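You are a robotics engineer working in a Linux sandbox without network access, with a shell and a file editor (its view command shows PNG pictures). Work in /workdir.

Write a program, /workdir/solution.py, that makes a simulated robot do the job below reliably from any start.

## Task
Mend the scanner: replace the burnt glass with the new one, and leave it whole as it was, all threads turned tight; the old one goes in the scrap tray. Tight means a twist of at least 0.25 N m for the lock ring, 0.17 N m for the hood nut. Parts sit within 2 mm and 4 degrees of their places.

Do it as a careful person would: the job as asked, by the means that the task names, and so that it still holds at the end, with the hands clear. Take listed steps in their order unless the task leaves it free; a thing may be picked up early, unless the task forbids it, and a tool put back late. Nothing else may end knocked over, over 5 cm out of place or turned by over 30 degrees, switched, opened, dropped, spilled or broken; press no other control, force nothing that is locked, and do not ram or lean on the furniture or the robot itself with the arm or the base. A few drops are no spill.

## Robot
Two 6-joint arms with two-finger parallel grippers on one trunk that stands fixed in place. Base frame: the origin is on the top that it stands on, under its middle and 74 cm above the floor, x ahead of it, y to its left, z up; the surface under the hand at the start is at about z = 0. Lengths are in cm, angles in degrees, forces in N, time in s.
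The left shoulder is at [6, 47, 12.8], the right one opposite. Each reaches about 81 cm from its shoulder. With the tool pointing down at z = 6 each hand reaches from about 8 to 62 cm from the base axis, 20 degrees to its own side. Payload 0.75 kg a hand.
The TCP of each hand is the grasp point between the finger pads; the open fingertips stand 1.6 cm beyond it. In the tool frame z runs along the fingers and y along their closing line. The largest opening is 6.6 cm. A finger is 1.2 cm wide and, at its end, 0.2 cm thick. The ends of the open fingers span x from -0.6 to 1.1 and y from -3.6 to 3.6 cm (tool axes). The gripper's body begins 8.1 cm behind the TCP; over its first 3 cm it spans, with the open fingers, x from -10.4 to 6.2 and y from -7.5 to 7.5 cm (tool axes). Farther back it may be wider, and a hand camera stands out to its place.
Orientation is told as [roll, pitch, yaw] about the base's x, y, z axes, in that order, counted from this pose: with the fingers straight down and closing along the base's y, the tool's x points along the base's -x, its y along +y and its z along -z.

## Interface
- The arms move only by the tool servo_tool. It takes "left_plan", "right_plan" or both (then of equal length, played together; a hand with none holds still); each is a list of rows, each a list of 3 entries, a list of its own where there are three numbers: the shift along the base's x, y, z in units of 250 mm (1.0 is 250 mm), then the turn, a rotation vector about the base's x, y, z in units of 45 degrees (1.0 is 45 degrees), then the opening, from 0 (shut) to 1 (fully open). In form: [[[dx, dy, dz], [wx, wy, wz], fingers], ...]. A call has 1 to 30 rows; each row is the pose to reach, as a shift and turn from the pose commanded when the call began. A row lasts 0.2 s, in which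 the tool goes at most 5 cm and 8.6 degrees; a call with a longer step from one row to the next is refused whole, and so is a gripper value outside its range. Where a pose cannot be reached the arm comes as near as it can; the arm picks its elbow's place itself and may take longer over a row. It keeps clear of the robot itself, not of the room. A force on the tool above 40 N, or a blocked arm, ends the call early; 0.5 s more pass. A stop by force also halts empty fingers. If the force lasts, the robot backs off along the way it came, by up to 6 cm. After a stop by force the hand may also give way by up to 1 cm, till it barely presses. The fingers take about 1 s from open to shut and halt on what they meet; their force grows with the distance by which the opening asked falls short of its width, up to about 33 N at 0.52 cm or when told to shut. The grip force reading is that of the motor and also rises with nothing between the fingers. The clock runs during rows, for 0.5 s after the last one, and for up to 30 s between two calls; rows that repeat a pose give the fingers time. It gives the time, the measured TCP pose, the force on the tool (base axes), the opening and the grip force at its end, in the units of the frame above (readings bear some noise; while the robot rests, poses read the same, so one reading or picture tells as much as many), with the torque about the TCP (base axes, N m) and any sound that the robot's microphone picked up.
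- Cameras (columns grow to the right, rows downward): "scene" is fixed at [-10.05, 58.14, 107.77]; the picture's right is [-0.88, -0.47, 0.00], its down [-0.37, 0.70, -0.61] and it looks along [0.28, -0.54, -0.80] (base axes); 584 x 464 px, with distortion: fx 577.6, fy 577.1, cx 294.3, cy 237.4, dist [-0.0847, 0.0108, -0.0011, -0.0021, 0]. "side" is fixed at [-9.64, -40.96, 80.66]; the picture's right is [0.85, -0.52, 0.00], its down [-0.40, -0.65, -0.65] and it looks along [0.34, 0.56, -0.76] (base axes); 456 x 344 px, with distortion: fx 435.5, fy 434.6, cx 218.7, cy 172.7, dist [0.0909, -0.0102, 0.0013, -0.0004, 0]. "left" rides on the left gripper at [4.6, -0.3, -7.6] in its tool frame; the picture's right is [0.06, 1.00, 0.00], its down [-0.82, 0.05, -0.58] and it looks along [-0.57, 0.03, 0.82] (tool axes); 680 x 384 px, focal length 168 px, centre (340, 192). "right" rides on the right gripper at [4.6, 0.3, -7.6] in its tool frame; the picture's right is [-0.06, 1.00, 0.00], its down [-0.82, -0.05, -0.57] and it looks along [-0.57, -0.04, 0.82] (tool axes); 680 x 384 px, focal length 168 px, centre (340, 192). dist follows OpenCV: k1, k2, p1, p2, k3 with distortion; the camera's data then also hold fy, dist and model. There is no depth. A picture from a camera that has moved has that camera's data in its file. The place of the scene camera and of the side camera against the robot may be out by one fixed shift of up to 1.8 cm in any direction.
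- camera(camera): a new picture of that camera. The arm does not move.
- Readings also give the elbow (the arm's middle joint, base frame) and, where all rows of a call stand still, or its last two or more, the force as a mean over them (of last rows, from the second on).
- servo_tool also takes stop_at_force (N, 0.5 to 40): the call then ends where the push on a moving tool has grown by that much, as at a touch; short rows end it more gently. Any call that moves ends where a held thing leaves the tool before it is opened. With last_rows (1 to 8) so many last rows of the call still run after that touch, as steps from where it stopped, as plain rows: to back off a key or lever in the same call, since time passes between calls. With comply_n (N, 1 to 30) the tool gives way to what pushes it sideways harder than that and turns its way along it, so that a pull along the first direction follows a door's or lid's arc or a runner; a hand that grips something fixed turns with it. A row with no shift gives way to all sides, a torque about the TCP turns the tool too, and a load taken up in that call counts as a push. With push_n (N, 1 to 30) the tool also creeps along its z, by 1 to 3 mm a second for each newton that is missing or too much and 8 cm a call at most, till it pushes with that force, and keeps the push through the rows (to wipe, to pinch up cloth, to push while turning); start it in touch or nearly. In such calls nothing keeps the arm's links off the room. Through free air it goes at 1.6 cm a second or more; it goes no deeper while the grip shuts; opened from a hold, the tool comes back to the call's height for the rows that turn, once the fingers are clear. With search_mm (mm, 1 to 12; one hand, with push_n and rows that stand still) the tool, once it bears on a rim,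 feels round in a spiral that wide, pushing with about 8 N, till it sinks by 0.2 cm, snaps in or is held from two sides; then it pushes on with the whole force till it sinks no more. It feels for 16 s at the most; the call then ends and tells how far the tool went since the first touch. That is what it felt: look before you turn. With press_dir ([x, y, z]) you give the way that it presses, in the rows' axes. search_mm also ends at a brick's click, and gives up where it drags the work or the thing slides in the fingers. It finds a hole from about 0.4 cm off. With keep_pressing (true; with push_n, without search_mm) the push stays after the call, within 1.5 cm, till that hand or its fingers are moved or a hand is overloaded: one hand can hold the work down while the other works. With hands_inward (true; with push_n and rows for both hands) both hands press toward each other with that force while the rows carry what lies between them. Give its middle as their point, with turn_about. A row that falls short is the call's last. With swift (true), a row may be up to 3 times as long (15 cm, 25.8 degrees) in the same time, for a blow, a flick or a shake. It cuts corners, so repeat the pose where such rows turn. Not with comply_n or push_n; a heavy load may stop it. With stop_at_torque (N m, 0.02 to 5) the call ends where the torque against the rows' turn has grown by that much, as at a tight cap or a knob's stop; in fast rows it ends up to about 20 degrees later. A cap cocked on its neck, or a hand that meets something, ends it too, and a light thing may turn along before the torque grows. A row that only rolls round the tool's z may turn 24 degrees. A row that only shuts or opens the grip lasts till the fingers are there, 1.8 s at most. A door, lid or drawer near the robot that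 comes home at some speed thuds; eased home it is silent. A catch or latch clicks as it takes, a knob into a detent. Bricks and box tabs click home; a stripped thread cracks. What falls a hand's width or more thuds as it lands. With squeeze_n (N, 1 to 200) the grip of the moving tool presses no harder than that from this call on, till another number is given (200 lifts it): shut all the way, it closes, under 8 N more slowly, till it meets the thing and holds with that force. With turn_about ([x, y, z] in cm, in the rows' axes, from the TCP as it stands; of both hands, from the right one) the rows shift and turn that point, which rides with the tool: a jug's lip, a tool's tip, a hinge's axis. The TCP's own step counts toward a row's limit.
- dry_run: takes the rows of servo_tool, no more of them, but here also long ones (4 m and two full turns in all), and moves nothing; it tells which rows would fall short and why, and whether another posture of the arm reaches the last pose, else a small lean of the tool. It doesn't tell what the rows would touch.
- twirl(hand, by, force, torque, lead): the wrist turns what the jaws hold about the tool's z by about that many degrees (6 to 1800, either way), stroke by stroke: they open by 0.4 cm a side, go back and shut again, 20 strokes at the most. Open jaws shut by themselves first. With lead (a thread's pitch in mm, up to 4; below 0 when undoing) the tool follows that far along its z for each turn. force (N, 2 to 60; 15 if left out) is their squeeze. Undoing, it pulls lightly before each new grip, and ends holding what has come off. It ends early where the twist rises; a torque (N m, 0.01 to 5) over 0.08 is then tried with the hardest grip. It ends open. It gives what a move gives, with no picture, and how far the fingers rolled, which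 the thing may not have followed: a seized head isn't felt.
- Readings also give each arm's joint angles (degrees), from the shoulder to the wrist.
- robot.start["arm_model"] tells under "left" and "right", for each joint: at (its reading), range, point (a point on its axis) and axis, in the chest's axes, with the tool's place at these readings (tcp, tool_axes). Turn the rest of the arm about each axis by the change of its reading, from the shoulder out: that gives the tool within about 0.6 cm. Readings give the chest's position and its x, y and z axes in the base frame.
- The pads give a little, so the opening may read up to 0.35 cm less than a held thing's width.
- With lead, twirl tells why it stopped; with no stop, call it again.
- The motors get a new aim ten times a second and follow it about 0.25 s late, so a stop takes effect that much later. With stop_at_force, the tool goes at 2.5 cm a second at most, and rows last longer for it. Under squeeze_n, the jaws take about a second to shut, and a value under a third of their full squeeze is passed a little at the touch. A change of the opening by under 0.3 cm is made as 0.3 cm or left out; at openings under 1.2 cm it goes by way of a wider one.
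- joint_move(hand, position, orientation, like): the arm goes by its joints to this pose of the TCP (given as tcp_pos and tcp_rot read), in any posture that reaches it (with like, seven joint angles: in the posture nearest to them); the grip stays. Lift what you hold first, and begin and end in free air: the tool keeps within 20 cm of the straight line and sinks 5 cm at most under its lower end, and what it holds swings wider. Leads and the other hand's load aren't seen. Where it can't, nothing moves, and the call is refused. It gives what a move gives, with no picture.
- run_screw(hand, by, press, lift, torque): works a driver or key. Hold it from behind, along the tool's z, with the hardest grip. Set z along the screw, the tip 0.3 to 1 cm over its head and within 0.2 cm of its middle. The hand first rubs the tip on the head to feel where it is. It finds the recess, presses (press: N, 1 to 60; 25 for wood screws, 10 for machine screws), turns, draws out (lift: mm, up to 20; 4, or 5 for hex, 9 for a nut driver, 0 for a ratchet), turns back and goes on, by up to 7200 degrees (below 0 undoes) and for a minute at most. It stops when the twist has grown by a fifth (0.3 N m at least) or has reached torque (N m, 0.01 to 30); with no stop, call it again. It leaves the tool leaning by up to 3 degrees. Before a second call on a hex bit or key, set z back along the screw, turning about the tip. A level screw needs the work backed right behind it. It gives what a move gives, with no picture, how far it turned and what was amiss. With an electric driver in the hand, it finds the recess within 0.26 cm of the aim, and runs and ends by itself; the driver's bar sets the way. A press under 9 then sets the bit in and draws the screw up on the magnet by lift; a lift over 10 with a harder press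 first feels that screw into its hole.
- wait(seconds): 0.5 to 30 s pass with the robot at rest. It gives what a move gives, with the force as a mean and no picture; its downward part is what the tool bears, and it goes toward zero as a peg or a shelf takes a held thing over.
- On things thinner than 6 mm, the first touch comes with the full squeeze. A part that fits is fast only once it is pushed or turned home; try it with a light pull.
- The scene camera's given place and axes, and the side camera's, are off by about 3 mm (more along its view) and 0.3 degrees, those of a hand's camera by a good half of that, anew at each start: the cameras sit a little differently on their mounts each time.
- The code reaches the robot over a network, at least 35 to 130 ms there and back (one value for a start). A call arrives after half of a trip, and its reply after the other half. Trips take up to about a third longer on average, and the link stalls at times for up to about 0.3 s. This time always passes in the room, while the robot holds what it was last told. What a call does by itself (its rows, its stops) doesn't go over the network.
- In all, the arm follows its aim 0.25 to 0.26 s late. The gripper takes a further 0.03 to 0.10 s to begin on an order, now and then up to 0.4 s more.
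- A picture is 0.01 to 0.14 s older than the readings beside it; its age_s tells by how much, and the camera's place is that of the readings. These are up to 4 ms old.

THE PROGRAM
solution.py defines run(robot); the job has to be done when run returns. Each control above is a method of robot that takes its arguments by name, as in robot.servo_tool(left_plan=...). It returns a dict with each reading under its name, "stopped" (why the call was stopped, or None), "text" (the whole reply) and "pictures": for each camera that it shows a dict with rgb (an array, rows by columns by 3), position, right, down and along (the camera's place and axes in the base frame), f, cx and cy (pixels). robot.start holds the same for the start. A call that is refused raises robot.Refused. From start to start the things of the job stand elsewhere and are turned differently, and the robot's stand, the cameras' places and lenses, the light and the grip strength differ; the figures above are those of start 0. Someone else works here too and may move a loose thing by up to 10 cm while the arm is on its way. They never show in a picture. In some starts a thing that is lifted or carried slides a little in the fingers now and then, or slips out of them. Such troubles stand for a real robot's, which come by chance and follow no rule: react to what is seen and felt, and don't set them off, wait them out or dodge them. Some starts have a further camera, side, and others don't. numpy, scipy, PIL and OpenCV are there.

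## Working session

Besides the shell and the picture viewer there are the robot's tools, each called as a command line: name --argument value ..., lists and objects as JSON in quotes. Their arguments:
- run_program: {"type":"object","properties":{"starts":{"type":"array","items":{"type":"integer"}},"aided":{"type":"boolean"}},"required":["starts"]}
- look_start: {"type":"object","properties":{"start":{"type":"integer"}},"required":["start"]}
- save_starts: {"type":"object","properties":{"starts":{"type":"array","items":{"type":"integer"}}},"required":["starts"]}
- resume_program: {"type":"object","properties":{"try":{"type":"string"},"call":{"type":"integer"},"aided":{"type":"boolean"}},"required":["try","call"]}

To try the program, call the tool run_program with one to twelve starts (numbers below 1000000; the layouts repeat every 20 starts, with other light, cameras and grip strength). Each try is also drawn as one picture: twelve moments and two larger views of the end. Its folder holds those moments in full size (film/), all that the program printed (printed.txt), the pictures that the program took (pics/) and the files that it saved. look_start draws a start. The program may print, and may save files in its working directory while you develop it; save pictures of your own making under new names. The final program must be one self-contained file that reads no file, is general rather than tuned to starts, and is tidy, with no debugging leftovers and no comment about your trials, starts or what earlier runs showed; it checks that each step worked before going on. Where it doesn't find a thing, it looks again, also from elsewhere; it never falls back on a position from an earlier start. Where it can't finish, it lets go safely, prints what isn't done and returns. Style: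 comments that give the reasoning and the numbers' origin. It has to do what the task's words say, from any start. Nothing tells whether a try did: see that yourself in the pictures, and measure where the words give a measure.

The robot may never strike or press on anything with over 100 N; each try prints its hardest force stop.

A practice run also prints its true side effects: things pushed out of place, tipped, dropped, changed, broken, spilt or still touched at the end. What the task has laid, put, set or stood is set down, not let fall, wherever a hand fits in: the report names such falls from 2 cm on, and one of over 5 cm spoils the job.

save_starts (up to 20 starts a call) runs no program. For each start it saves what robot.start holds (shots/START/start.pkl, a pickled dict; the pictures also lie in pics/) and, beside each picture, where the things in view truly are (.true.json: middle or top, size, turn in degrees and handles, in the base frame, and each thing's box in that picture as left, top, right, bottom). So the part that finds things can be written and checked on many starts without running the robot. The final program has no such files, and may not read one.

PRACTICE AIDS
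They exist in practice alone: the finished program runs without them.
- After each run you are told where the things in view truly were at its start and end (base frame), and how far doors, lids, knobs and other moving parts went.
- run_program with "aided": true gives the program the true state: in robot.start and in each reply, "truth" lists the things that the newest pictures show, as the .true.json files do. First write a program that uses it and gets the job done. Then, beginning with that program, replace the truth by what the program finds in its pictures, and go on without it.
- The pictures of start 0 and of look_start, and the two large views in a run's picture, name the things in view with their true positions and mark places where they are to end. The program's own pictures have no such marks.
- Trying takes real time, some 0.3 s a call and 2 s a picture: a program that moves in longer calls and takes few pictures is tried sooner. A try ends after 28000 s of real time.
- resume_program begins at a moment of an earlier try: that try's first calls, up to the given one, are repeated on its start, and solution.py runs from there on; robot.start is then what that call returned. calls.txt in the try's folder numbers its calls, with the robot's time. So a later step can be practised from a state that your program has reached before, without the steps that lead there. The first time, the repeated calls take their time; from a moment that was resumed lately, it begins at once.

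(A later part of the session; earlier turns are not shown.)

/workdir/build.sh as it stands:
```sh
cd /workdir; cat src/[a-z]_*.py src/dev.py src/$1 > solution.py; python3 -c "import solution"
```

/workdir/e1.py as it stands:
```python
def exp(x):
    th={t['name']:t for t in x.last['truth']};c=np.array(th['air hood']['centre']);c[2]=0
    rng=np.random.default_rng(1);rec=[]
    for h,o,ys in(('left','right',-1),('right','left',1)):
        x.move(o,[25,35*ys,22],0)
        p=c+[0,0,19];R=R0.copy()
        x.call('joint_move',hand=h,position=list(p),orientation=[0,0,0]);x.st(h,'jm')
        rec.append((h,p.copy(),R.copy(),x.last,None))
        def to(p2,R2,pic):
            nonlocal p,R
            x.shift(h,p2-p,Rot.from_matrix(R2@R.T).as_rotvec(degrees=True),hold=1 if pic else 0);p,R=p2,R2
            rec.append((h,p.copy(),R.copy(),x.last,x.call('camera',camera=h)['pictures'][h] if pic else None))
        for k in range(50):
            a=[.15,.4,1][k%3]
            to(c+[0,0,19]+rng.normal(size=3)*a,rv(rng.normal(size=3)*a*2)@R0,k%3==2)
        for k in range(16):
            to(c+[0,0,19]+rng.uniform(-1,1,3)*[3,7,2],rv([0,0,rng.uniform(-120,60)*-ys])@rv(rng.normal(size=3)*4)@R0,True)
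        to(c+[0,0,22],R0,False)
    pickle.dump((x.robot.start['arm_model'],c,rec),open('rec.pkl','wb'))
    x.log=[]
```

```bash
cd /workdir; sed -n 331,640p src/g_hand.py
```

```text
        tcp, axes = self.pose()
        if part.shape is HOOD and part.mounted:           # it has to go back the way it came
            part.grasp = yaw_of(pose[1]) - yaw_of(part.axes), round(lean_for(pose[1][2]))
        # The pads centre the part and turn its axis across their closing line.
        hold = axes.T @ part.axes
        waist = axes.T @ (part.waist() - tcp)
        hold = aligning(hold[:, 2], hold[:, 2] * [1, 0, 1]) @ hold
        self.tip, self.hold = self.taken = waist * [1, 0, 1] - part.shape.waist * hold[:, 2], hold
        lift, self.held, part.mounted, part.foot = self.lift_for(part, part.foot), part, False, None
        self.move(tcp + lift * UP, axes, speed=0.8, free=False)
        self.see()

    def drag(self, part, pose):
        """Pinch a part that lies in a tight spot, and slide it a little way into the open."""
        self.approach(part, pose, part.wide)
        tcp, axes = self.pose()
        shifts = circle([0, 0, 0.3], 5.0, 12)
        ends = part.middle() + shifts
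        for shift in shifts[np.argsort(self.strain(ends) - np.minimum(self.room.clearance(ends[:, None], part), 8))][:5]:
            if self.stance([(tcp + shift, axes)], 3.0, part.wide, part, least=0.15):
                self.grip(0.0, squeeze_n=part.squeeze)
                self.move(tcp + shift, axes, speed=1.0)
                part.foot = part.foot + shift
                break
        self.withdraw(part, part.wide)

    def square(self):
        """Whether the load can go on its seat as it is held.  A thread must not wobble as the wrist rolls."""
        if self.held.tight:
            return length(self.tip[:2]) < 0.25 and abs(lean_for(self.hold[:, 2])) < 3.5
        return abs(lean_for(self.hold[:, 2])) < 15

    # Carrying

    def carry(self, foot, turns, lift, *but, least=0.5):
        """The best of some tool axes, and the TCP, to hold the load with its foot at a place; or None."""
        return self.stance([(foot - axes @ self.tip, axes) for axes in turns], lift, self.held.opening, *but, least=least)

    def ferry(self, tcp, axes):
        """Carry the load to a pose.  It goes down or up right beside the scanner, and is low while it travels and turns."""
        ends = sorted([self.pose(), (tcp, axes)], key=lambda pose: pose[0][2])
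        (low, _), (high, turned) = ends
        if self.room.over_scanner(high, 1.0) and not self.room.over_scanner(low, 1.0):
            height = 2.3 - (turned @ self.tip)[2] - self.held.shape.bottom(turned @ self.hold)
            spots = np.vstack([circle([*high[:2], height], radius) for radius in range(7, 18, 2)])
            cost = 3 * np.linalg.norm((spots - high)[:, :2], axis=1) + np.linalg.norm((spots - low)[:, :2], axis=1)
            free = self.room.clearance(self.outline([(spot, turned) for spot in spots], self.opening))
            direct = 3 * length((high - low)[:2]) + 0.1 * abs(self.roll_for(*ends[0]) - self.roll_for(*ends[1]))
            for k in np.argsort(cost):
                if cost[k] > direct - 3:
                    break
                if free[k] > 2.5 and self.stance([(spots[k], turned)], high[2] - height, self.opening):
                    self.travel(spots[k], turned)
                    break
        self.travel(tcp, axes)

    # Putting

    def let_go(self):
        """Open, rise clear of the part, and look at it."""
        part, turned = self.held, self.pose()[1] @ self.hold
        part.foot, part.axes, self.held = self.foot(), turned, None
        part.dropped = tilt_of(turned) > 15   # laid on its side, it may roll
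        if not part.dropped:
            part.axes = aligning(turned[:, 2], UP) @ turned
        self.withdraw(part)
        if not part.dropped:
            self.behold(part, self.see(), 0.4, 12)

    def withdraw(self, part, opening=None):
        self.grip(opening or part.opening)
        tcp, axes = self.pose()
        self.room.things()
        self.move(tcp + (part.top() - fingertip_height(tcp, axes) + 1.2) * UP, axes, speed=1.0)

    def laying(self, yaws=range(0, 360, 15)):
        """Tool axes that set the load down upright or, if that takes too much lean, on its side or head."""
        upright = lean_for(self.hold[:, 2])
        leans = upright - np.sign(upright) * np.array([0, 90, 180])
        lean = next(np.clip(lean, *LEANS) for lean in leans if LEANS[0] - 8 < lean < LEANS[1] + 8)
        return [facing(yaw, lean) for yaw in yaws]

    def set_down(self, spot, yaw):
        axes = self.laying([yaw])[0]
        foot = spot - self.held.shape.bottom(axes @ self.hold) * UP
        self.move(foot + 0.9 * UP - axes @ self.tip, axes, speed=1.5)
        if not self.lower(foot - 1.2 * UP, axes, self.tip) or self.foot()[2] > foot[2] + 0.8:
            raise Trouble(f"the {self.held.name} does not come to rest")
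        self.let_go()

    def park(self, partner=None):
        """Set the load down on the nearest free spot of the table from which a hand can take it further."""
        part, turns, taker = self.held, self.laying(), partner or self
        lying = tilt_of(turns[0] @ self.hold) > 45
        spots = self.room.free_places(part)
        # A short way is best, but behind the robot and at its mast it is cramped.
        strain = np.array([self.strain(spots), taker.strain(spots)])
        cost = (np.linalg.norm(spots - self.foot(), axis=1) + 2 * strain.sum(0)
                + 2 * np.maximum(-spots[:, 0], 0) + 2 * np.maximum(20 - np.linalg.norm(spots, axis=1), 0))
        spots = spots[[k for k in np.argsort(cost) if strain[:, k].max() < 10]]
        gaps = self.room.clearance(spots[:, None] + UP) - part.shape.girth
        for least in (3.5, 2.5, 1.5):
            for spot in spots[gaps > least]:
                foot = spot - part.shape.bottom(turns[0] @ self.hold) * UP
                pose = self.carry(foot, turns, 4.0, least=least)
                if pose and taker.grasp(part, foot, pose[1] @ self.hold, RIGHTING if lying else SQUARE):
                    self.ferry(pose[0] + 2.3 * UP, pose[1])
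                    self.see()
                    return self.set_down(spot, yaw_of(pose[1]))
        raise Trouble(f"there is no room for the {part.name}")

    def discard(self):
        """Lay the load on the middle of the tray's floor, 0.4 above the table."""
        tray = self.room.tray
        for _ in range(4):
            pose = self.carry(tray.foot + 0.4 * UP, self.laying(), 5.0, tray)
            if pose is None:
                raise Trouble(f"the {self.side} hand cannot get at the tray")
            self.ferry(pose[0] + 5.0 * UP, pose[1])
            score, foot, axes = self.room.spot(tray, self.see())
            tray.lost = score < 0.35
            if tray.lost:
                break
            moved, tray.foot, tray.axes = length(foot - tray.foot), foot, axes
            if moved < 1.2:
                return self.set_down(foot + 0.4 * UP, yaw_of(pose[1]))
        raise Trouble("the tray is not where it was")

    def insert(self):
        """Put the load on its seat, start its thread if it has one, and keep the fingers on it."""
        part, seat = self.held, self.survey.place(self.held.seat)

        def axes_at(yaw):
            if part.shape is HOOD:
                return self.survey.axes @ self.hold.T
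            return facing(yaw, 0.0 if part.tight else lean_for(self.hold[:, 2]))

        lift = part.gates[0] + 1.2 - part.seat[2]
        pose = self.carry(seat, [axes_at(yaw) for yaw in self.headings(part, seat, self.survey.axes)], lift,
                          *self.room.bed(part, seat))
        if pose is None:
            raise Trouble(f"the {self.side} hand cannot bring the {part.name} to its seat")
        yaw = yaw_of(pose[1])
        self.ferry(pose[0] + lift * UP, pose[1])
        self.see()
        self.settle(self.survey.place(part.seat) + lift * UP, axes_at(yaw), self.tip, within=0.15, height=0.4)
        # The fits have about 0.1 cm of play.  After a landing on a rim, the next aim lies a little to one side.
        for aside in [np.zeros(3)] * 2 + [*circle([0, 0, 0], 0.09, 3), *-circle([0, 0, 0], 0.15, 3)]:
            if not self.square():
                raise Trouble(f"the {part.name} sits askew in the fingers")
            # Only a thread needs a push to start.
            for height in [gate + 0.45 for gate in part.gates] + [part.seat[2] - (0.8 if part.tight else 0.1)]:
                if self.foot()[2] > height + 0.15:
                    rests = self.lower(self.survey.place([*part.seat[:2], height]) + aside, axes_at(yaw), self.tip)
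                    self.see()
                    if rests:
                        break
            home = self.foot()[2] < part.seat[2] + 0.3 and tilt_of(self.pose()[1] @ self.hold) < 6
            if home and (not part.tight or self.start_thread()):
                return
            self.move(self.pose()[0] + 0.9 * UP, axes_at(yaw), speed=0.8, free=False)
        raise Trouble(f"the {part.name} does not go onto its seat")

    def leave_seated(self):
        """Let go of a part on its seat, and see that it sits.  One picture tells its distance only roughly."""
        part = self.held
        self.let_go()
        off, ray = part.foot - self.survey.place(part.seat), part.foot - self.camera(self.survey.errors(self.side))[0]
        along = off @ ray / length(ray)
        if length(off - along * ray / length(ray)) > 0.17 or abs(along) > 0.4 or tilt_of(part.axes) > 6:
            part.dropped = True
            raise Trouble(f"the {part.name} does not sit right")
        part.mounted = True

    # Threads

    def regrip(self, part, roll):
        """Let go of a part on its thread, roll back, and take it again with the wrist on its axis."""
        if self.opening != part.opening:
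            self.grip(part.opening)
        self.stroke(roll - self.roll)
        self.settle(self.survey.place(part.place) + part.grip * UP, facing(yaw_of(self.pose()[1])), within=0.08, height=0.2)
        self.grip(0.0, squeeze_n=part.squeeze)
        self.check_width(part)

    def turn(self, part, angle, **options):
        """Turn a part along its thread.  Tells whether a stop ended that."""
        roll = self.roll
        stopped = self.stroke(angle, PITCH * angle / 360, **options)
        part.place[2] = np.clip(part.place[2] + PITCH * (self.roll - roll) / 360, part.tight, part.seat[2])
        return stopped

    def comes_off(self):
        """Try the part with a light pull, of about 10 N."""
        height = self.pose()[0][2]
        self.follow([self.q + self.rise(0.4)], free=False)
        return self.pose()[0][2] > height + 0.17

    def unscrew(self, part):
        """Undo a part stroke by stroke, and end holding it."""
        for _ in range(14):                   # twice what the longer thread takes
            self.regrip(part, -self.ROLL)
            self.turn(part, 2 * self.ROLL)
            if self.comes_off():
                part.foot, part.axes = self.pose()[0] - part.grip * UP, np.eye(3)
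                return
        raise Trouble(f"the {part.name} does not come off")

    def start_thread(self):
        """Turn the load, which is pressed on its seat.  Tells whether the thread now holds it."""
        part = self.held
        part.place[2] = part.seat[2]
        self.turn(part, -self.ROLL - self.roll, pace=15.0)
        if not self.comes_off():
            part.mounted, self.held = True, None
        return part.mounted

    def twist(self, part):
        """The torque about a part's axis, in N m."""
        return self.torque[2] + np.cross(self.pose()[0] - self.survey.place(part.place), self.force)[2] / 100

    def nip_up(self, part):
        """Turn a snug part on in small steps.  Tells whether it got tight.

        The wrist's own friction adds up to 0.1 N m to the readings, and they scatter by 0.03.  Two of them
        have to pass the twist asked for by a good margin; ten will do without, where the fingers slip."""
        twists = []
        while len(twists) < 20 and self.roll > -self.ROLL - 5:
            self.turn(part, -4.0)
            twists.append(self.twist(part) - 0.1)
            if any(len(twists) >= count and np.mean(twists[-count:]) > margin * part.twist for count, margin in ((2, 1.4), (10, 1.0))):
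                return True
        return False

    def tighten(self, part):
        """Run a part down its thread and turn it tight."""
        for _ in range(14):
            self.regrip(part, self.ROLL)
            pace = 5.0 if part.place[2] - part.tight < 1.2 * PITCH else 14.0      # the stop acts a quarter second late
            if tight := self.turn(part, 30 - 2 * self.ROLL, pace=pace, stop_at_torque=0.1) and self.nip_up(part):
                break
        self.withdraw(part)
        if not tight or part.place[2] - part.tight > 1.5 * PITCH:
            part.mounted = False              # it will be taken off and put on afresh
            raise Trouble(f"the {part.name} " + ("jams before the end of its thread" if tight else "does not get tight"))

    # After a mishap

    def examine(self, part):
        """Tell how a fallen part lies, from pictures taken close by from several sides."""
        views = []
        for pose in self.viewpoints(part.middle()):
            self.travel(*pose, FULL_OPEN)
            views.append(self.room.without(self.see(), self.room.doubles(part)))
        score, foot, axes = part.shape.identify(views, part.middle())
        if score < 0.3:
            part.lost = True
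            part.decoys.append(part.foot)
            raise Trouble(f"what looked like the {part.name} is something else")
        middle, floor = foot + axes @ part.shape.centre, self.room.floor(foot)
        if part.shape in (GLASS, BURNT) and tilt_of(axes) > 90:      # a glass is the same either way up
            axes = axes @ rot([0, 180, 0])
        if axes[:, 1] @ part.axes[:, 1] < 0:                         # of two headings that look alike, keep the nearer
            axes = axes @ spin(180)
        flat = aligning(axes[:, 2], np.sign(axes[2, 2]) * UP) @ axes
        if abs(axes[2, 2]) > 0.96 and middle[2] - (flat @ part.shape.centre)[2] + part.shape.bottom(flat) < floor + 0.5:
            axes = flat
        foot = middle - axes @ part.shape.centre
        if foot[2] + part.shape.bottom(axes) < floor + 0.5:
            foot[2] = floor - part.shape.bottom(axes)
        part.foot, part.axes, part.dropped, part.decoys = foot, axes, False, []

    def abandon(self):
        """Set the load down right where it is."""
        if part := self.held:
            self.lower(self.foot() * [1, 1, 0] - 3 * UP, self.pose()[1], self.tip)
            self.let_go()
            part.dropped = True

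    def recover(self):
        """Get empty and clear, setting down what is still held."""
        part = self.held
        if part:
            self.note(self.robot.wait(seconds=1.0))       # emptied fingers take a second to shut
        tcp, axes = self.pose()
        if part and self.spans(part):
            foot = self.foot()
            caught = part.tight and self.room.on_seat(part, foot) and foot[2] < part.gates[-1] + 0.3 and not self.comes_off()
            if not caught:
                if foot[2] < 2 or self.room.over_scanner(foot) and foot[2] < part.gates[0] + 0.8:
                    self.move(tcp + self.lift_for(part, foot) * UP, axes, speed=0.8, free=False)
                return self.park()
            part.mounted, self.held = True, None
        elif part:
            part.foot, part.axes, self.held = self.foot(), axes @ self.hold, None
            part.lost = part.dropped = True
            if not self.room.over_scanner(part.foot):
                part.foot[2] = 0.0
        if self.opening < 1:
            self.grip(min(self.width + 1.5, FULL_OPEN))
        if tcp[2] < 16:
            self.move(tcp + min(4.0, 16 - tcp[2]) * UP, axes, speed=1.0)
```

resume_program --try "030_start79" --call 500 --aided true

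```text
start 79: the program ran to its end; ended at 1006 s after 164 calls; force stops 0; side effects: none; picture: runs/031_start79/film.png
truly, at the start (base frame, cm): new glass middle [9.5, 19.6, 0.8], turned 42.0 degrees; seal ring middle [14.5, 5.0, 8.8], turned -90.0 degrees; air hood middle [14.5, 5.0, 9.4], turned -90.0 degrees; lock ring middle [14.5, 5.0, 8.3], turned -90.0 degrees; hood nut middle [14.5, 12.0, 8.0], turned -90.0 degrees; hood nut middle [14.5, -2.0, 8.0], turned -90.0 degrees; burnt glass middle [14.5, 5.0, 8.0], turned -90.0 degrees; scrap tray top [14.1, -21.4, 0.4], turned -95.0 degrees; leaflet middle [39.4, 7.0, 13.3], turned -91.0 degrees; scrap tray middle [14.1, -21.4, 1.3], turned -95.0 degrees
truly, at the end (base frame, cm): new glass middle [14.5, 5.1, 8.0], turned 87.0 degrees; seal ring middle [14.5, 5.1, 8.8], turned -165.0 degrees; air hood middle [14.6, 5.0, 9.4], turned -90.0 degrees; lock ring middle [14.5, 5.0, 8.3], turned -60.0 degrees; hood nut middle [18.8, 21.7, 1.4], turned 178.0 degrees; hood nut middle [14.5, -2.0, 8.0], turned 156.0 degrees; burnt glass middle [13.9, -21.2, 1.2], turned -59.0 degrees; scrap tray top [13.9, -21.3, 0.4], turned -95.0 degrees; scrap tray middle [13.9, -21.3, 1.3], turned -95.0 degrees; leaflet middle [39.4, 7.0, 13.3], turned -91.0 degrees
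Setback: the hood nut is hard to get at
Setback: row 1 steps farther than a row can; nothing moved
Setback: row 1 steps farther than a row can; nothing moved
Setback: row 1 steps farther than a row can; nothing moved
Setback: row 1 steps farther than a row can; nothing moved
Setback: row 1 steps farther than a row can; nothing moved
Setback: row 1 steps farther than a row can; nothing moved
Setback: row 1 steps farther than a row can; nothing moved
Setback: row 1 steps farther than a row can; nothing moved
STOPPED put on the hood nut
```

```bash
cd /workdir; grep -v dry_run runs/031_start79/log.txt | cut -c1-230 | tail -130; cat src/dev.py
```

```text
18    see 0 r [ 14.51 -24.68   7.58] [-0.5  0.2 -0.2] F [1.5 1.  1.2] T 0.03 w 6.6 [14.84  4.54 -0.61] [-0.18  0.31  0.07 -2.08  0.95  0.83]
20    travel r [ 17.43 -29.39   8.  ] [ 0.1 -0.6 60.2] F [-0.4  2.2  0.8] T -0.05 w 6.6
21    see 0 r [ 17.43 -29.39   8.  ] [ 0.1 -0.6 60.2] F [-0.4  2.2  0.8] T -0.05 w 6.6 [14.84  4.54 -0.61] [-0.18  0.31  0.07 -2.08  0.95  0.83]
23    travel r [ 23.54 -29.49   7.34] [  0.5   0.4 120.2] F [-1.1  0.6 -1.2] T -0.06 w 6.6
24    see 0 r [ 23.54 -29.49   7.34] [  0.5   0.4 120.2] F [-1.1  0.6 -1.2] T -0.06 w 6.6 [14.84  4.54 -0.61] [-0.18  0.31  0.07 -2.08  0.95  0.83]
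24       identify 0.62 1.3
24  examined [ 20.15 -24.01   1.15] [ 0.41 -0.91  0.  ] 89.9 -65.7 TRUE [ 20.2 -23.4   1.2] tilt 90 yaw 25.0
24  drag r hood nut t=754.4 real=15
26   travel r [ 21.36 -24.28   7.33] [-0.1  0.2  0.3] F [-0.4 -1.6 -0.4] T 0.06 w 4.79
27   see 0 r [ 21.36 -24.28   7.33] [-0.1  0.2  0.3] F [-0.4 -1.6 -0.4] T 0.06 w 4.79 [14.84  4.54 -0.61] [-0.18  0.31  0.07 -2.08  0.95  0.83]
27   behold [ 19.68 -22.5    1.11] 90.0 -66.0 rel [  5.12 -26.98   1.11] TRUE [ 20.2 -23.4   1.2] tilt 90 yaw 25.0
29   see 0 r [ 21.49 -23.86   4.83] [ 0.1 -0.1 -0.5] F [0.8 0.6 1.5] T 0.01 w 4.79 [14.84  4.54 -0.61] [-0.18  0.31  0.07 -2.08  0.95  0.83]
29   behold [ 19.71 -22.49   1.08] 89.9 -66.3 rel [  5.16 -26.97   1.08] TRUE [ 20.2 -23.4   1.2] tilt 90 yaw 25.0
31   grip 0.0 r [ 21.45 -23.84   2.17] [ 0.2 -0.2 -0.5] F [0.6 0.3 0. ] T -0.01 w 0.99
33   grip 4.8 r [ 26.26 -24.09   2.27] [-0.1  0.1 -0.5] F [0.9 1.6 0.5] T -0.02 w 4.79
34  PRINT Setback: the hood nut is hard to get at
34   recover l t=773.6 real=25
34   recover r t=773.6 real=25
38   examine r hood nut t=775.6 real=27
40    travel r [ 19.56 -23.86   7.78] [ 0.6 -0.4 -0.1] F [2.2 1.6 0.4] T 0.03 w 6.6
41    see 0 r [ 19.56 -23.86   7.78] [ 0.6 -0.4 -0.1] F [2.2 1.6 0.4] T 0.03 w 6.6 [14.84  4.54 -0.61] [-0.18  0.31  0.07 -2.08  0.95  0.83]
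43    travel r [ 22.27 -29.24   7.59] [-0.  -0.1 60.3] F [0.5 1.3 0.4] T -0.02 w 6.6
44    see 0 r [ 22.27 -29.24   7.59] [-0.  -0.1 60.3] F [0.5 1.3 0.4] T -0.02 w 6.6 [14.84  4.54 -0.61] [-0.18  0.31  0.07 -2.08  0.95  0.83]
46    travel r [ 28.26 -29.55   6.79] [  1.1   0.1 119.9] F [-2.1 -2.3  0.2] T -0.03 w 6.6
47    see 0 r [ 28.26 -29.55   6.79] [  1.1   0.1 119.9] F [-2.1 -2.3  0.2] T -0.03 w 6.6 [14.84  4.54 -0.61] [-0.18  0.31  0.07 -2.08  0.95  0.83]
47       identify 0.82 1.2
47  examined [ 24.69 -23.27   1.18] [ 0.04 -1.   -0.02] 91.1 -87.9 TRUE [ 24.8 -22.8   1.2] tilt 90 yaw 3.0
47  pick r hood nut t=785.5 real=34
49   travel r [ 24.86 -25.42   7.07] [  0.2  36.6 -88.9] F [0.6 0.  0.6] T 0.01 w 3.79
50   see 0 r [ 24.86 -25.42   7.07] [  0.2  36.6 -88.9] F [0.6 0.  0.6] T 0.01 w 3.79 [14.84  4.54 -0.61] [-0.18  0.31  0.07 -2.08  0.95  0.83]
50   behold [ 24.67 -21.73   1.14] 91.2 -87.8 rel [ 10.1  -26.16   1.14] TRUE [ 24.8 -22.8   1.2] tilt 90 yaw 3.0
52   see 0 r [ 24.79 -25.     4.33] [  0.2  38.1 -88. ] F [0.1 0.4 3.1] T 0.0 w 3.79 [14.84  4.54 -0.61] [-0.18  0.31  0.07 -2.08  0.95  0.83]
52   behold [ 24.69 -21.67   1.04] 91.5 -87.5 rel [ 10.13 -26.1    1.04] TRUE [ 24.8 -22.8   1.2] tilt 90 yaw 3.0
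56   grip 0.0 r [ 24.8  -24.96   1.43] [ -0.3  37.7 -87.5] F [ 0.  -0.5 -0.6] T 0.03 w 2.24
58       weak fit 0.59
58   see 0 tip [2.27 0.05 2.93] hold [-47.76  -0.46] mid [ 24.53 -22.7    2.98] rel [  9.98 -27.13   2.98] TRUE [ 24.6 -22.7   3.7] tilt 90 yaw 4.0
58  park r t=808.5 real=46
63   travel r [ 24.72 -21.85   6.08] [ -3.3 -53.6 152.2] F [0.9 0.2 0.8] T 0.04 w 2.24
64   see 0 tip [2.31 0.02 2.95] hold [-47.64  -0.13] mid [ 23.82 -21.26   3.87] rel [  9.25 -25.7    3.87] TRUE [ 24.4 -21.1   4.2] tilt 2 yaw -176.0
64   set_down r [ 24. -22.   0.] 150.0 t=832.3 real=65
70    lower True [ 24.04 -21.97  -0.3 ] rel [  9.48 -26.4   -0.3 ] [-0.7 -2.2  8.5]
71    grip 3.8 r [ 24.87 -22.43   3.32] [ -0.1 -52.5 149.7] F [ 0.3  0.8 -0.9] T -0.01 w 3.84
73    see 0 r [ 24.85 -22.48   5.47] [ -0.1 -52.5 149.9] F [-1.   0.6 -1.9] T -0.01 w 3.84 [14.84  4.54 -0.61] [-0.18  0.31  0.07 -2.08  0.95  0.83]
73    behold [ 24.56 -22.27   0.06] 0.0 149.6 rel [ 10.   -26.71   0.06] TRUE [ 24.6 -21.8   1.4] tilt 0 yaw -176.0
73  pick r hood nut t=841.3 real=71
75   travel r [ 24.5  -22.44   7.96] [ 0.2  1.1 45.5] F [-0.5 -1.5 -0.1] T 0.02 w 3.84
76   see 0 r [ 24.5  -22.44   7.96] [ 0.2  1.1 45.5] F [-0.5 -1.5 -0.1] T 0.02 w 3.84 [14.84  4.54 -0.61] [-0.18  0.31  0.07 -2.08  0.95  0.83]
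76   behold [ 24.56 -22.28   0.03] 0.0 149.5 rel [ 10.   -26.72   0.03] TRUE [ 24.6 -21.8   1.4] tilt 0 yaw -176.0
79   see 0 r [ 24.5  -22.2    5.32] [-0.7  0.3 45. ] F [0.6 0.7 1.3] T 0.02 w 3.84 [14.84  4.54 -0.61] [-0.18  0.31  0.07 -2.08  0.95  0.83]
79   behold [ 24.56 -22.28  -0.  ] 0.0 149.6 rel [ 10.01 -26.71  -0.  ] TRUE [ 24.6 -21.8   1.4] tilt 0 yaw -176.0
81   grip 0.0 r [ 24.5  -22.34   3.32] [-0.1 -0.2 45. ] F [ 0.6  0.7 -0.3] T 0.03 w 2.24
83   see 0 tip [-0.06 -0.    3.35] hold [-0.36 -0.01] mid [ 24.51 -22.41   3.69] rel [  9.95 -26.84   3.69] TRUE [ 24.6 -21.9   3.7] tilt 0 yaw -176.0
83  insert r t=858.1 real=81
85   travel r [ 19.18 -10.18   5.46] [ 0.1  0.3 44.3] F [0.6 1.2 0.5] T 0.05 w 2.24
87   travel r [14.94 -2.65 11.87] [-0.2 -0.  44.3] F [ 1.   0.3 -0.1] T -0.02 w 2.24
88   see 3 tip [-0.05 -0.01  3.28] hold [-0.3 -0. ] mid [14.96 -2.63  9.99] rel [ 0.25 -7.17  9.99] TRUE [14.8 -2.2  9.9] tilt 0 yaw -177.0
89   settle off [ 0.03 -0.11 -0.35]
91   lower False [14.62 -2.67  7.97] rel [-0.1  -7.2   7.97] [-0.2 -2.1 -0.5]
92   see 3 tip [-0.05 -0.01  3.29] hold [-0.36 -0.01] mid [14.64 -2.66  9.35] rel [-0.08 -7.19  9.35] TRUE [14.4 -2.2  9.3] tilt 1 yaw -177.0
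98   lower True [14.67 -2.41  7.3 ] rel [-0.05 -6.94  7.3 ] [-0.1 -0.5 10.3]
99   see 3 tip [-0.07 -0.01  3.3 ] hold [0.01 0.01] mid [14.71 -2.41  8.73] rel [-0.01 -6.95  8.73] TRUE [14.5 -2.   8.6] tilt 0 yaw -177.0
99   start_thread r t=874.6 real=95
100    turn -127 False roll -159.78 tw 0.07 r [14.73 -2.3  10.57] [  0.1   0.4 -81.9] F [0.6 2.4 7.1] T 0.07 w 2.24
101    pull False r [14.74 -2.3  10.6 ] [  0.   -0.1 -81.7] F [  0.4  -3.  -14.6] T -0.02 w 2.24
101  tighten r hood nut t=878.3 real=98
102   grip 3.8 r [14.71 -2.3  10.74] [ -0.2  -0.1 -81.5] F [ 0.  -2.1 -1.1] T 0.02 w 3.76
107   grip 0.0 r [14.67 -2.55 10.36] [   0.2   -0.3 -123.2] F [ 0.2  0.7 -0.8] T 0.01 w 2.24
108   turn -290 False roll -130.36 tw 0.06 r [14.85 -2.53 10.3 ] [ -0.   -0.3 -52.5] F [ 0.9 -0.8 -0.2] T 0.06 w 2.24
109   grip 3.8 r [14.85 -2.56 10.31] [ -0.1  -0.3 -52.7] F [ 0.6  1.  -0.8] T -0.07 w 3.76
112   grip 0.0 r [14.75 -2.39 10.33] [  -0.2   -0.  -122.5] F [ 0.8  0.1 -0.6] T 0.01 w 2.24
113   turn -290 False roll -129.42 tw 0.07 r [14.74 -2.39 10.25] [  0.    0.1 -51.6] F [-0.3  1.3  0.5] T 0.07 w 2.24
114   grip 3.8 r [14.68 -2.45 10.26] [ -0.2   0.1 -51.7] F [ 0.6 -0.9 -0.4] T -0.06 w 3.76
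116   grip 0.0 r [14.74 -2.42 10.31] [   0.    -0.  -122.4] F [0.5 2.4 0.9] T 0.0 w 2.24
117   turn -290 False roll -129.51 tw 0.03 r [14.75 -2.42 10.25] [ -0.1  -0.  -51.7] F [ 1.4  3.8 -0.3] T 0.03 w 2.24
118   grip 3.8 r [14.7  -2.46 10.24] [ -0.3   0.1 -51.6] F [-0.2  1.3  0. ] T -0.01 w 3.84
120   grip 0.0 r [14.75 -2.42 10.26] [  -0.2   -0.1 -122.7] F [0.7 2.1 0.4] T 0.03 w 2.24
121   turn -290 False roll -129.85 tw 0.07 r [14.75 -2.43 10.17] [ -0.1   0.1 -52.1] F [0.1 0.6 0.2] T 0.07 w 2.24
122   grip 3.8 r [14.71 -2.4  10.19] [ -0.3   0.2 -52. ] F [-0.6  0.1 -0.4] T -0.06 w 3.84
124   grip 0.0 r [14.69 -2.49 10.2 ] [  -0.2   -0.3 -122.4] F [ 0.3  2.2 -0.5] T -0.03 w 2.24
125   turn -290 False roll -129.85 tw 0.09 r [14.8  -2.47 10.14] [ -0.2  -0.1 -52.1] F [0.9 1.2 0.8] T 0.09 w 2.24
126   grip 3.8 r [14.73 -2.53 10.14] [ -0.5  -0.1 -52.2] F [ 0.   0.1 -0.3] T -0.02 w 3.84
128   grip 0.0 r [14.72 -2.46 10.16] [  -0.3   -0.3 -122.6] F [ 0.6  2.7 -0.5] T 0.07 w 2.24
129   turn -290 False roll -129.79 tw 0.07 r [14.8  -2.46 10.09] [ -0.2  -0.  -52.1] F [0.5 1.7 0.4] T 0.07 w 2.24
130   grip 3.8 r [14.71 -2.43 10.07] [ -0.3   0.2 -51.9] F [ 0.2  2.  -0.3] T -0.05 w 3.84
132   grip 0.0 r [14.68 -2.49 10.13] [  -0.3   -0.5 -122.8] F [-1.1 -2.5 -0.5] T 0.02 w 2.24
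134   turn -290 False roll -130.11 tw 0.09 r [14.82 -2.48 10.03] [ -0.3  -0.  -52.5] F [ 0.2 -0.6 -0.2] T 0.09 w 2.24
135   grip 3.8 r [14.74 -2.51 10.03] [ -0.5   0.1 -52.3] F [-0.1  0.  -0.1] T -0.02 w 3.84
138   grip 0.0 r [14.64 -2.56  9.7 ] [  -0.4   -0.4 -122.7] F [-0.1  1.   0.9] T 0.0 w 2.26
139    !! servo_tool ['stopped in row 5 (right hand): the torque grew by the amount asked; the commanded pose is now the measured one']
139   turn -290 True roll 138.33 tw -0.13 r [14.6  -2.5   9.72] [  -0.4   -0.5 -144.1] F [ 0.4 -0.3  0.3] T -0.13 w 2.26
140   turn -4 False roll 135.62 tw 0.2 r [14.59 -2.49  9.72] [  -0.4   -0.5 -146.8] F [ 0.8 -0.2 -0.2] T 0.2 w 2.26
141   turn -4 False roll 131.8 tw 0.26 r [14.59 -2.48  9.72] [  -0.3   -0.5 -150.6] F [-0.9 -0.2 -0.4] T 0.26 w 2.26
142   turn -4 False roll 128.14 tw 0.33 r [14.58 -2.47  9.72] [  -0.4   -0.6 -154.3] F [ 0.  -0.6  0.3] T 0.33 w 2.26
143   turn -4 False roll 124.23 tw 0.36 r [14.57 -2.46  9.72] [  -0.3   -0.6 -158.2] F [0.8 0.6 0. ] T 0.36 w 2.26
144   grip 3.8 r [14.54 -2.46  9.72] [  -0.4   -0.8 -157.5] F [-0.2  0.2 -0.7] T -0.04 w 3.76
145  ===== 12 put on the hood nut t=993.8 real=178
149  travel r [ 33.26 -42.06  31.3 ] [-0.  -1.1 10.5] F [ 0.2 -0.2 -1.4] T 0.02 w 3.76
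149  pick l hood nut t=1004.8 real=184
149  PRINT Setback: row 1 steps farther than a row can; nothing moved
149   recover l t=1004.8 real=184
149   recover r t=1004.8 real=184
150  pick l hood nut t=1004.8 real=184
150  PRINT Setback: row 1 steps farther than a row can; nothing moved
150   recover l t=1004.8 real=184
150   recover r t=1004.8 real=184
151  pick l hood nut t=1004.8 real=185
151  PRINT Setback: row 1 steps farther than a row can; nothing moved
151   recover l t=1004.8 real=185
151   recover r t=1004.8 real=185
152  pick l hood nut t=1004.8 real=185
152  PRINT Setback: row 1 steps farther than a row can; nothing moved
152   recover l t=1004.8 real=185
152   recover r t=1004.8 real=185
153  pick l hood nut t=1004.8 real=186
153  PRINT Setback: row 1 steps farther than a row can; nothing moved
153   recover l t=1004.8 real=186
153   recover r t=1004.8 real=186
154  pick l hood nut t=1004.8 real=186
154  PRINT Setback: row 1 steps farther than a row can; nothing moved
154   recover l t=1004.8 real=186
154   recover r t=1004.8 real=186
155  pick l hood nut t=1004.8 real=186
155  PRINT Setback: row 1 steps farther than a row can; nothing moved
155   recover l t=1004.8 real=187
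155   recover r t=1004.8 real=187
156  pick l hood nut t=1004.8 real=187
156  PRINT Setback: row 1 steps farther than a row can; nothing moved
156   recover l t=1004.8 real=187
156   recover r t=1004.8 real=187
156  PRINT STOPPED put on the hood nut


import pickle, time, traceback
np.set_printoptions(suppress=True,linewidth=250,precision=2)
NAMES={'hood':'air hood'}
class Rec:
    """development recorder"""
    def __init__(s,robot):
        s._r=robot;s.start=robot.start;s.Refused=robot.Refused;s.n=0;s.log=[];s.truth=robot.start.get('truth');s.f=open('log.txt','w');s.t=robot.start.get('t',0);s.t0=time.time();s.depth=0
    def say(s,*a):
        print(s.n,' '*s.depth,*[np.round(x,2) if isinstance(x,(np.ndarray,float)) else x for x in a],file=s.f,flush=True)
    def __getattr__(s,name):
        if name.startswith('__'): raise AttributeError(name)
        def f(**k):
            r=getattr(s._r,name)(**k);s.n+=1
            if name=='camera': s.truth=r.get('truth')
            if 't' in r: s.t=r['t']
            ex=[l for l in r['text'].split('\n') if not l.startswith(('left','right','chest','t:','taken','every row'))]
            if ex or 'short' in r['text']: s.say('!!',name,ex or r['text'])
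            s.log.append((name,k,{a:b for a,b in r.items() if a not in('text','pictures','truth')}))
            return r
        return f
    def tr(s,part,near):
        c=[t for t in s.truth or [] if 'centre' in t and t['name']==NAMES.get(part.name,part.name)]
        if not c: return ''
        t=min(c,key=lambda t:length(np.array(t['centre'])-near));return f"TRUE {np.array(t['centre'])} tilt {t['tilt']} yaw {t['yaw']}"
def keep(R,a,v,tag,**k):
    cv2.imwrite(f'p{R.n:04d}_{tag}.png',v.rgb[...,::-1].astype(np.uint8))
    pickle.dump(dict(hand=a.side,q=a.q,mount=a.mount,width=a.width,state=a.survey.state,cov=a.survey.cov,position=v.position,axes=v.axes,truth=R.truth,chain=a.chain.__dict__,**k),open(f'p{R.n:04d}_{tag}.pkl','wb'))
def hook(cls,name,before=None,after=None):
    f=getattr(cls,name)
    def g(s,*a,**k):
        R=s.robot
        if before: before(R,s,*a,**k)
        R.depth+=1
        try: r=f(s,*a,**k)
        finally: R.depth-=1
        if after: after(R,s,r,*a,**k)
        return r
    setattr(cls,name,g)
def brief(a):
    p,ax=a.pose();return f"{a.side[0]} {p} {Rotation.from_matrix(ax@DOWN).as_euler('xyz',degrees=True).round(1)} F {a.force} T {a.torque[2]} w {a.width}"
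def rel(a,p):
    return (p-a.survey.place([0,0,0]))@a.survey.axes
def seen(R,a,r,*_,**k):
    if a.held:
        p,A=a.pose();mid=a.foot()+A@a.hold[:,2]*a.held.shape.height/2
        R.say('see',a.edges,'tip',a.tip,'hold',rotvec(a.hold@spin(-yaw_of(a.hold@DOWN.T@DOWN))@DOWN) if 0 else a.hold[:2,2]*57.3,'mid',mid,'rel',rel(a,mid),R.tr(a.held,mid))
    else: R.say('see',a.edges,brief(a),a.survey.state[:3],a.survey.offsets(a.side))
    keep(R,a,r,(a.held.name.replace(' ','') if a.held else 'see'),held=a.held and (a.held.name,a.tip,a.hold))
def checkpoint(R,job,k):
    rs=[job,job.room,*job.hands]
    for o in rs: o.robot=None
    class P(pickle.Pickler):
        def persistent_id(s,o): return next((n for n in('NUT','GLASS','BURNT','SEAL','RING','HOOD') if o is globals()[n]),None)
    def flat(o): return o
    with open(f'ck{R.n+R.base:04d}_{k}.pkl','wb') as f:
        import copyreg
        P(f).dump(dict(survey=job.survey.__dict__,green=job.room.green,things=[{a:b for a,b in t.__dict__.items() if a in('foot','axes','lost','mounted','place','grasp','dropped','decoys')} for t in (job.room.scanner,job.room.tray,job.room.leaflet,*job.room.parts)],
            hands=[{a:(job.room.parts.index(b) if a=='held' and b else b) for a,b in h.__dict__.items() if a not in('robot','room','survey','chain')} for h in job.hands],chains=[h.chain.__dict__ for h in job.hands],start={a:b for a,b in R.start0.items() if a!='truth'} if k==0 else None))
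    for o in rs: o.robot=R
def restore(R,f):
    import glob,os
    d=pickle.load(open(f,'rb'));live=R.start;R.start=R.start0=pickle.load(open(glob.glob(os.path.dirname(f)+'/ck*_0.pkl')[0],'rb'))['start'];job=Job(R);job.survey.__dict__.update(d['survey']);job.room.green=d['green']
    for t,s in zip((job.room.scanner,job.room.tray,job.room.leaflet,*job.room.parts),d['things']): t.__dict__.update(s)
    if isinstance(job.hood.grasp,np.ndarray): job.hood.grasp=(yaw_of(job.hood.grasp),round(lean_for(job.hood.grasp[2])))
    for h,s in zip(job.hands,d['hands']):
        h.__dict__.update(s)
        if h.held is not None: h.held=job.room.parts[h.held]
    return job
def hooks():
    tag=lambda n:(lambda R,s,*a,**k:R.say(n,getattr(s,'side','')[:1],*[getattr(x,'name',x) for x in a if not isinstance(x,(Hand,tuple))],f't={R.t} real={time.time()-R.t0:.0f}'))
    for n in('pick','park','discard','insert','take_bearings','tighten','start_thread','recover','set_down','examine','drag'): hook(Hand,n,tag(n))
    hook(Hand,'see',after=seen)
    def rec(R,job):
        if R.start.get('truth'):
            time.sleep(1.5);R.camera(camera='scene');v=R.camera(camera='scene')['pictures']['scene'];cv2.imwrite(f'p{R.n:04d}_scene.png',v['rgb'][...,::-1])
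            R.say('TRUTH',[(t['name'],t['centre'],t['tilt']) for t in R.truth if 'centre' in t])
    hook(Job,'recover',rec)
    hook(Hand,'behold',after=lambda R,a,r,p,*_:R.say('behold',p.foot,round(tilt_of(p.axes),1),round(yaw_of(p.axes),1),'rel',rel(a,p.foot),R.tr(p,p.foot)))
    hook(Hand,'examine',after=lambda R,a,r,p,*_:R.say('examined',p.foot+p.axes[:,2]*p.shape.height/2,p.axes[:,2],round(tilt_of(p.axes),1),round(yaw_of(p.axes),1),R.tr(p,p.foot)))
    hook(Hand,'travel',after=lambda R,a,r,*_:R.say('travel',brief(a)))
    hook(Hand,'grip',after=lambda R,a,r,o,**k:R.say('grip',o,brief(a)))
    hook(Hand,'turn',after=lambda R,a,r,p,ang,**k:R.say('turn',round(ang),r,'roll',a.roll,'tw',a.twist(p),brief(a)))
    hook(Hand,'comes_off',after=lambda R,a,r:R.say('pull',r,brief(a)))
    hook(Hand,'lower',after=lambda R,a,r,*_:R.say('lower',r,a.foot(),'rel',rel(a,a.foot()),a.force))
    def sett(R,a,r,p,ax,tip=np.zeros(3),**k):
        t,A=a.pose();e=t+A@tip-p
        if length(e[:2])>.12 or abs(e[2])>.26: R.say('settle off',e)
    hook(Hand,'settle',after=sett)
    def spot(R,room,r,t,v):
        R.say('spot',t.name,round(r[0],2),r[1],round(yaw_of(r[2])),R.tr(t,r[1]))
    hook(Room,'spot',after=spot)
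    w=Job.works
    def works(job,step,*a):
        def f(*a):
            try: step(*a)
            except (ValueError,cv2.error): job.robot.say(traceback.format_exc());raise
        return w(job,f,*a)
    Job.works=works
    sh=Shape.shift_in
    def sh2(s,*a):
        r=sh(s,*a)
        if a[-1] in(8,20): REC.say('   shift_in',r[0],round(r[1],2))
        return r
    Shape.shift_in=sh2
    fit=Shape.fit
    def fit2(s,*a,**k):
        r=fit(s,*a,**k)
        if r[2]<.6 and not getattr(REC,'quiet',0): REC.say('   weak fit',round(r[2],2))
        return r
    Shape.fit=fit2
    if hasattr(Shape,'identify'):
        idf=Shape.identify
        def id2(s,*a):
            REC.quiet=1;t=time.time();r=idf(s,*a);REC.quiet=0;REC.say('   identify',round(r[0],2),round(time.time()-t,1));return r
        Shape.identify=id2
def play(R,job,first=0,last=99):
    steps=job.steps()[first:last]
    for k,s in enumerate(steps,first):
        if k==0 or R.log and R.log[-1][0]!='dry_run': checkpoint(R,job,k)
        R.say('=====',k,s[0],f't={R.t} real={time.time()-R.t0:.0f}')
        if not job.attempt(*s[1:]):
            print('STOPPED',s[0]);job.works(job.stand_clear);return
    R.say('DONE',f't={R.t} real={time.time()-R.t0:.0f}')
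def run(robot):
    global REC,print
    R=REC=Rec(robot);R.base=0;R.start0=R.start;hooks();import builtins
    def print(*a,**k):
        builtins.print(*a,**k)
        if 'file' not in k: R.say('PRINT',*a)
    try: exp(R)
    finally: pickle.dump(R.log,open('log.pkl','wb'))
```

View /workdir/runs/031_start79/film.png

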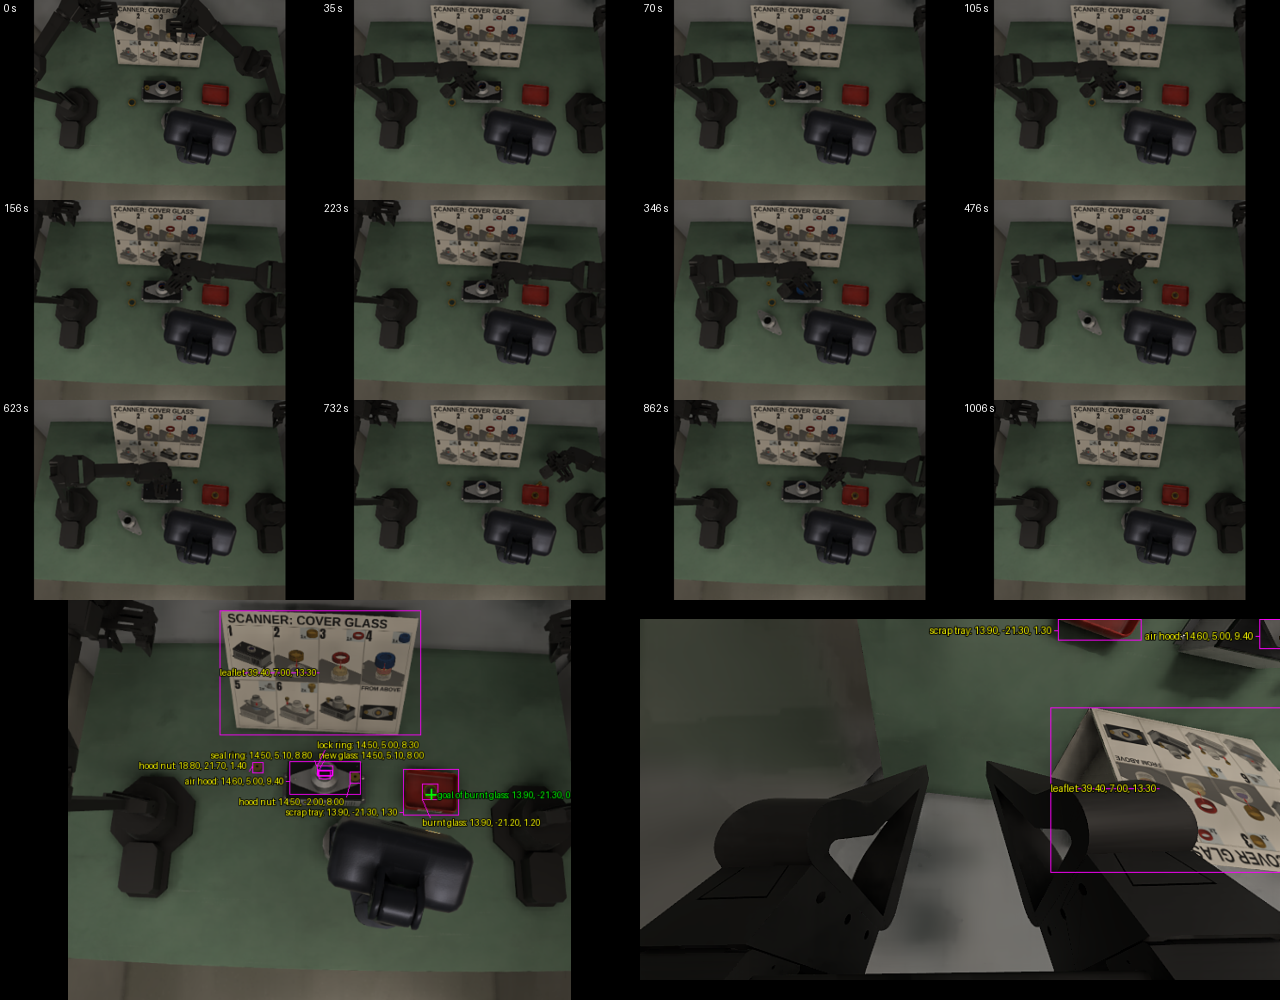

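```bash
cd /workdir; ./build.sh e1.py; cat src/e1.py; cd tmp; timeout 560 python3 mock.py 2>&1 | tail -30
```

```text
def exp(R): play(R,Job(R))
0 175 1552 6
1 176 1541 7
2 175 1579 8
3 183 1562 8
4 179 1626 6
5 173 1611 7
6 185 1671 8
7 181 1761 7
8 180 1729 8
9 177 1565 8
10 184 1657 10
11 180 1602 9
12 185 1611 9
13 175 1629 7
14 175 1547 6
15 181 1651 7
16 191 1796 10
17 181 1566 8
18 181 1667 8
19 177 1592 8
```

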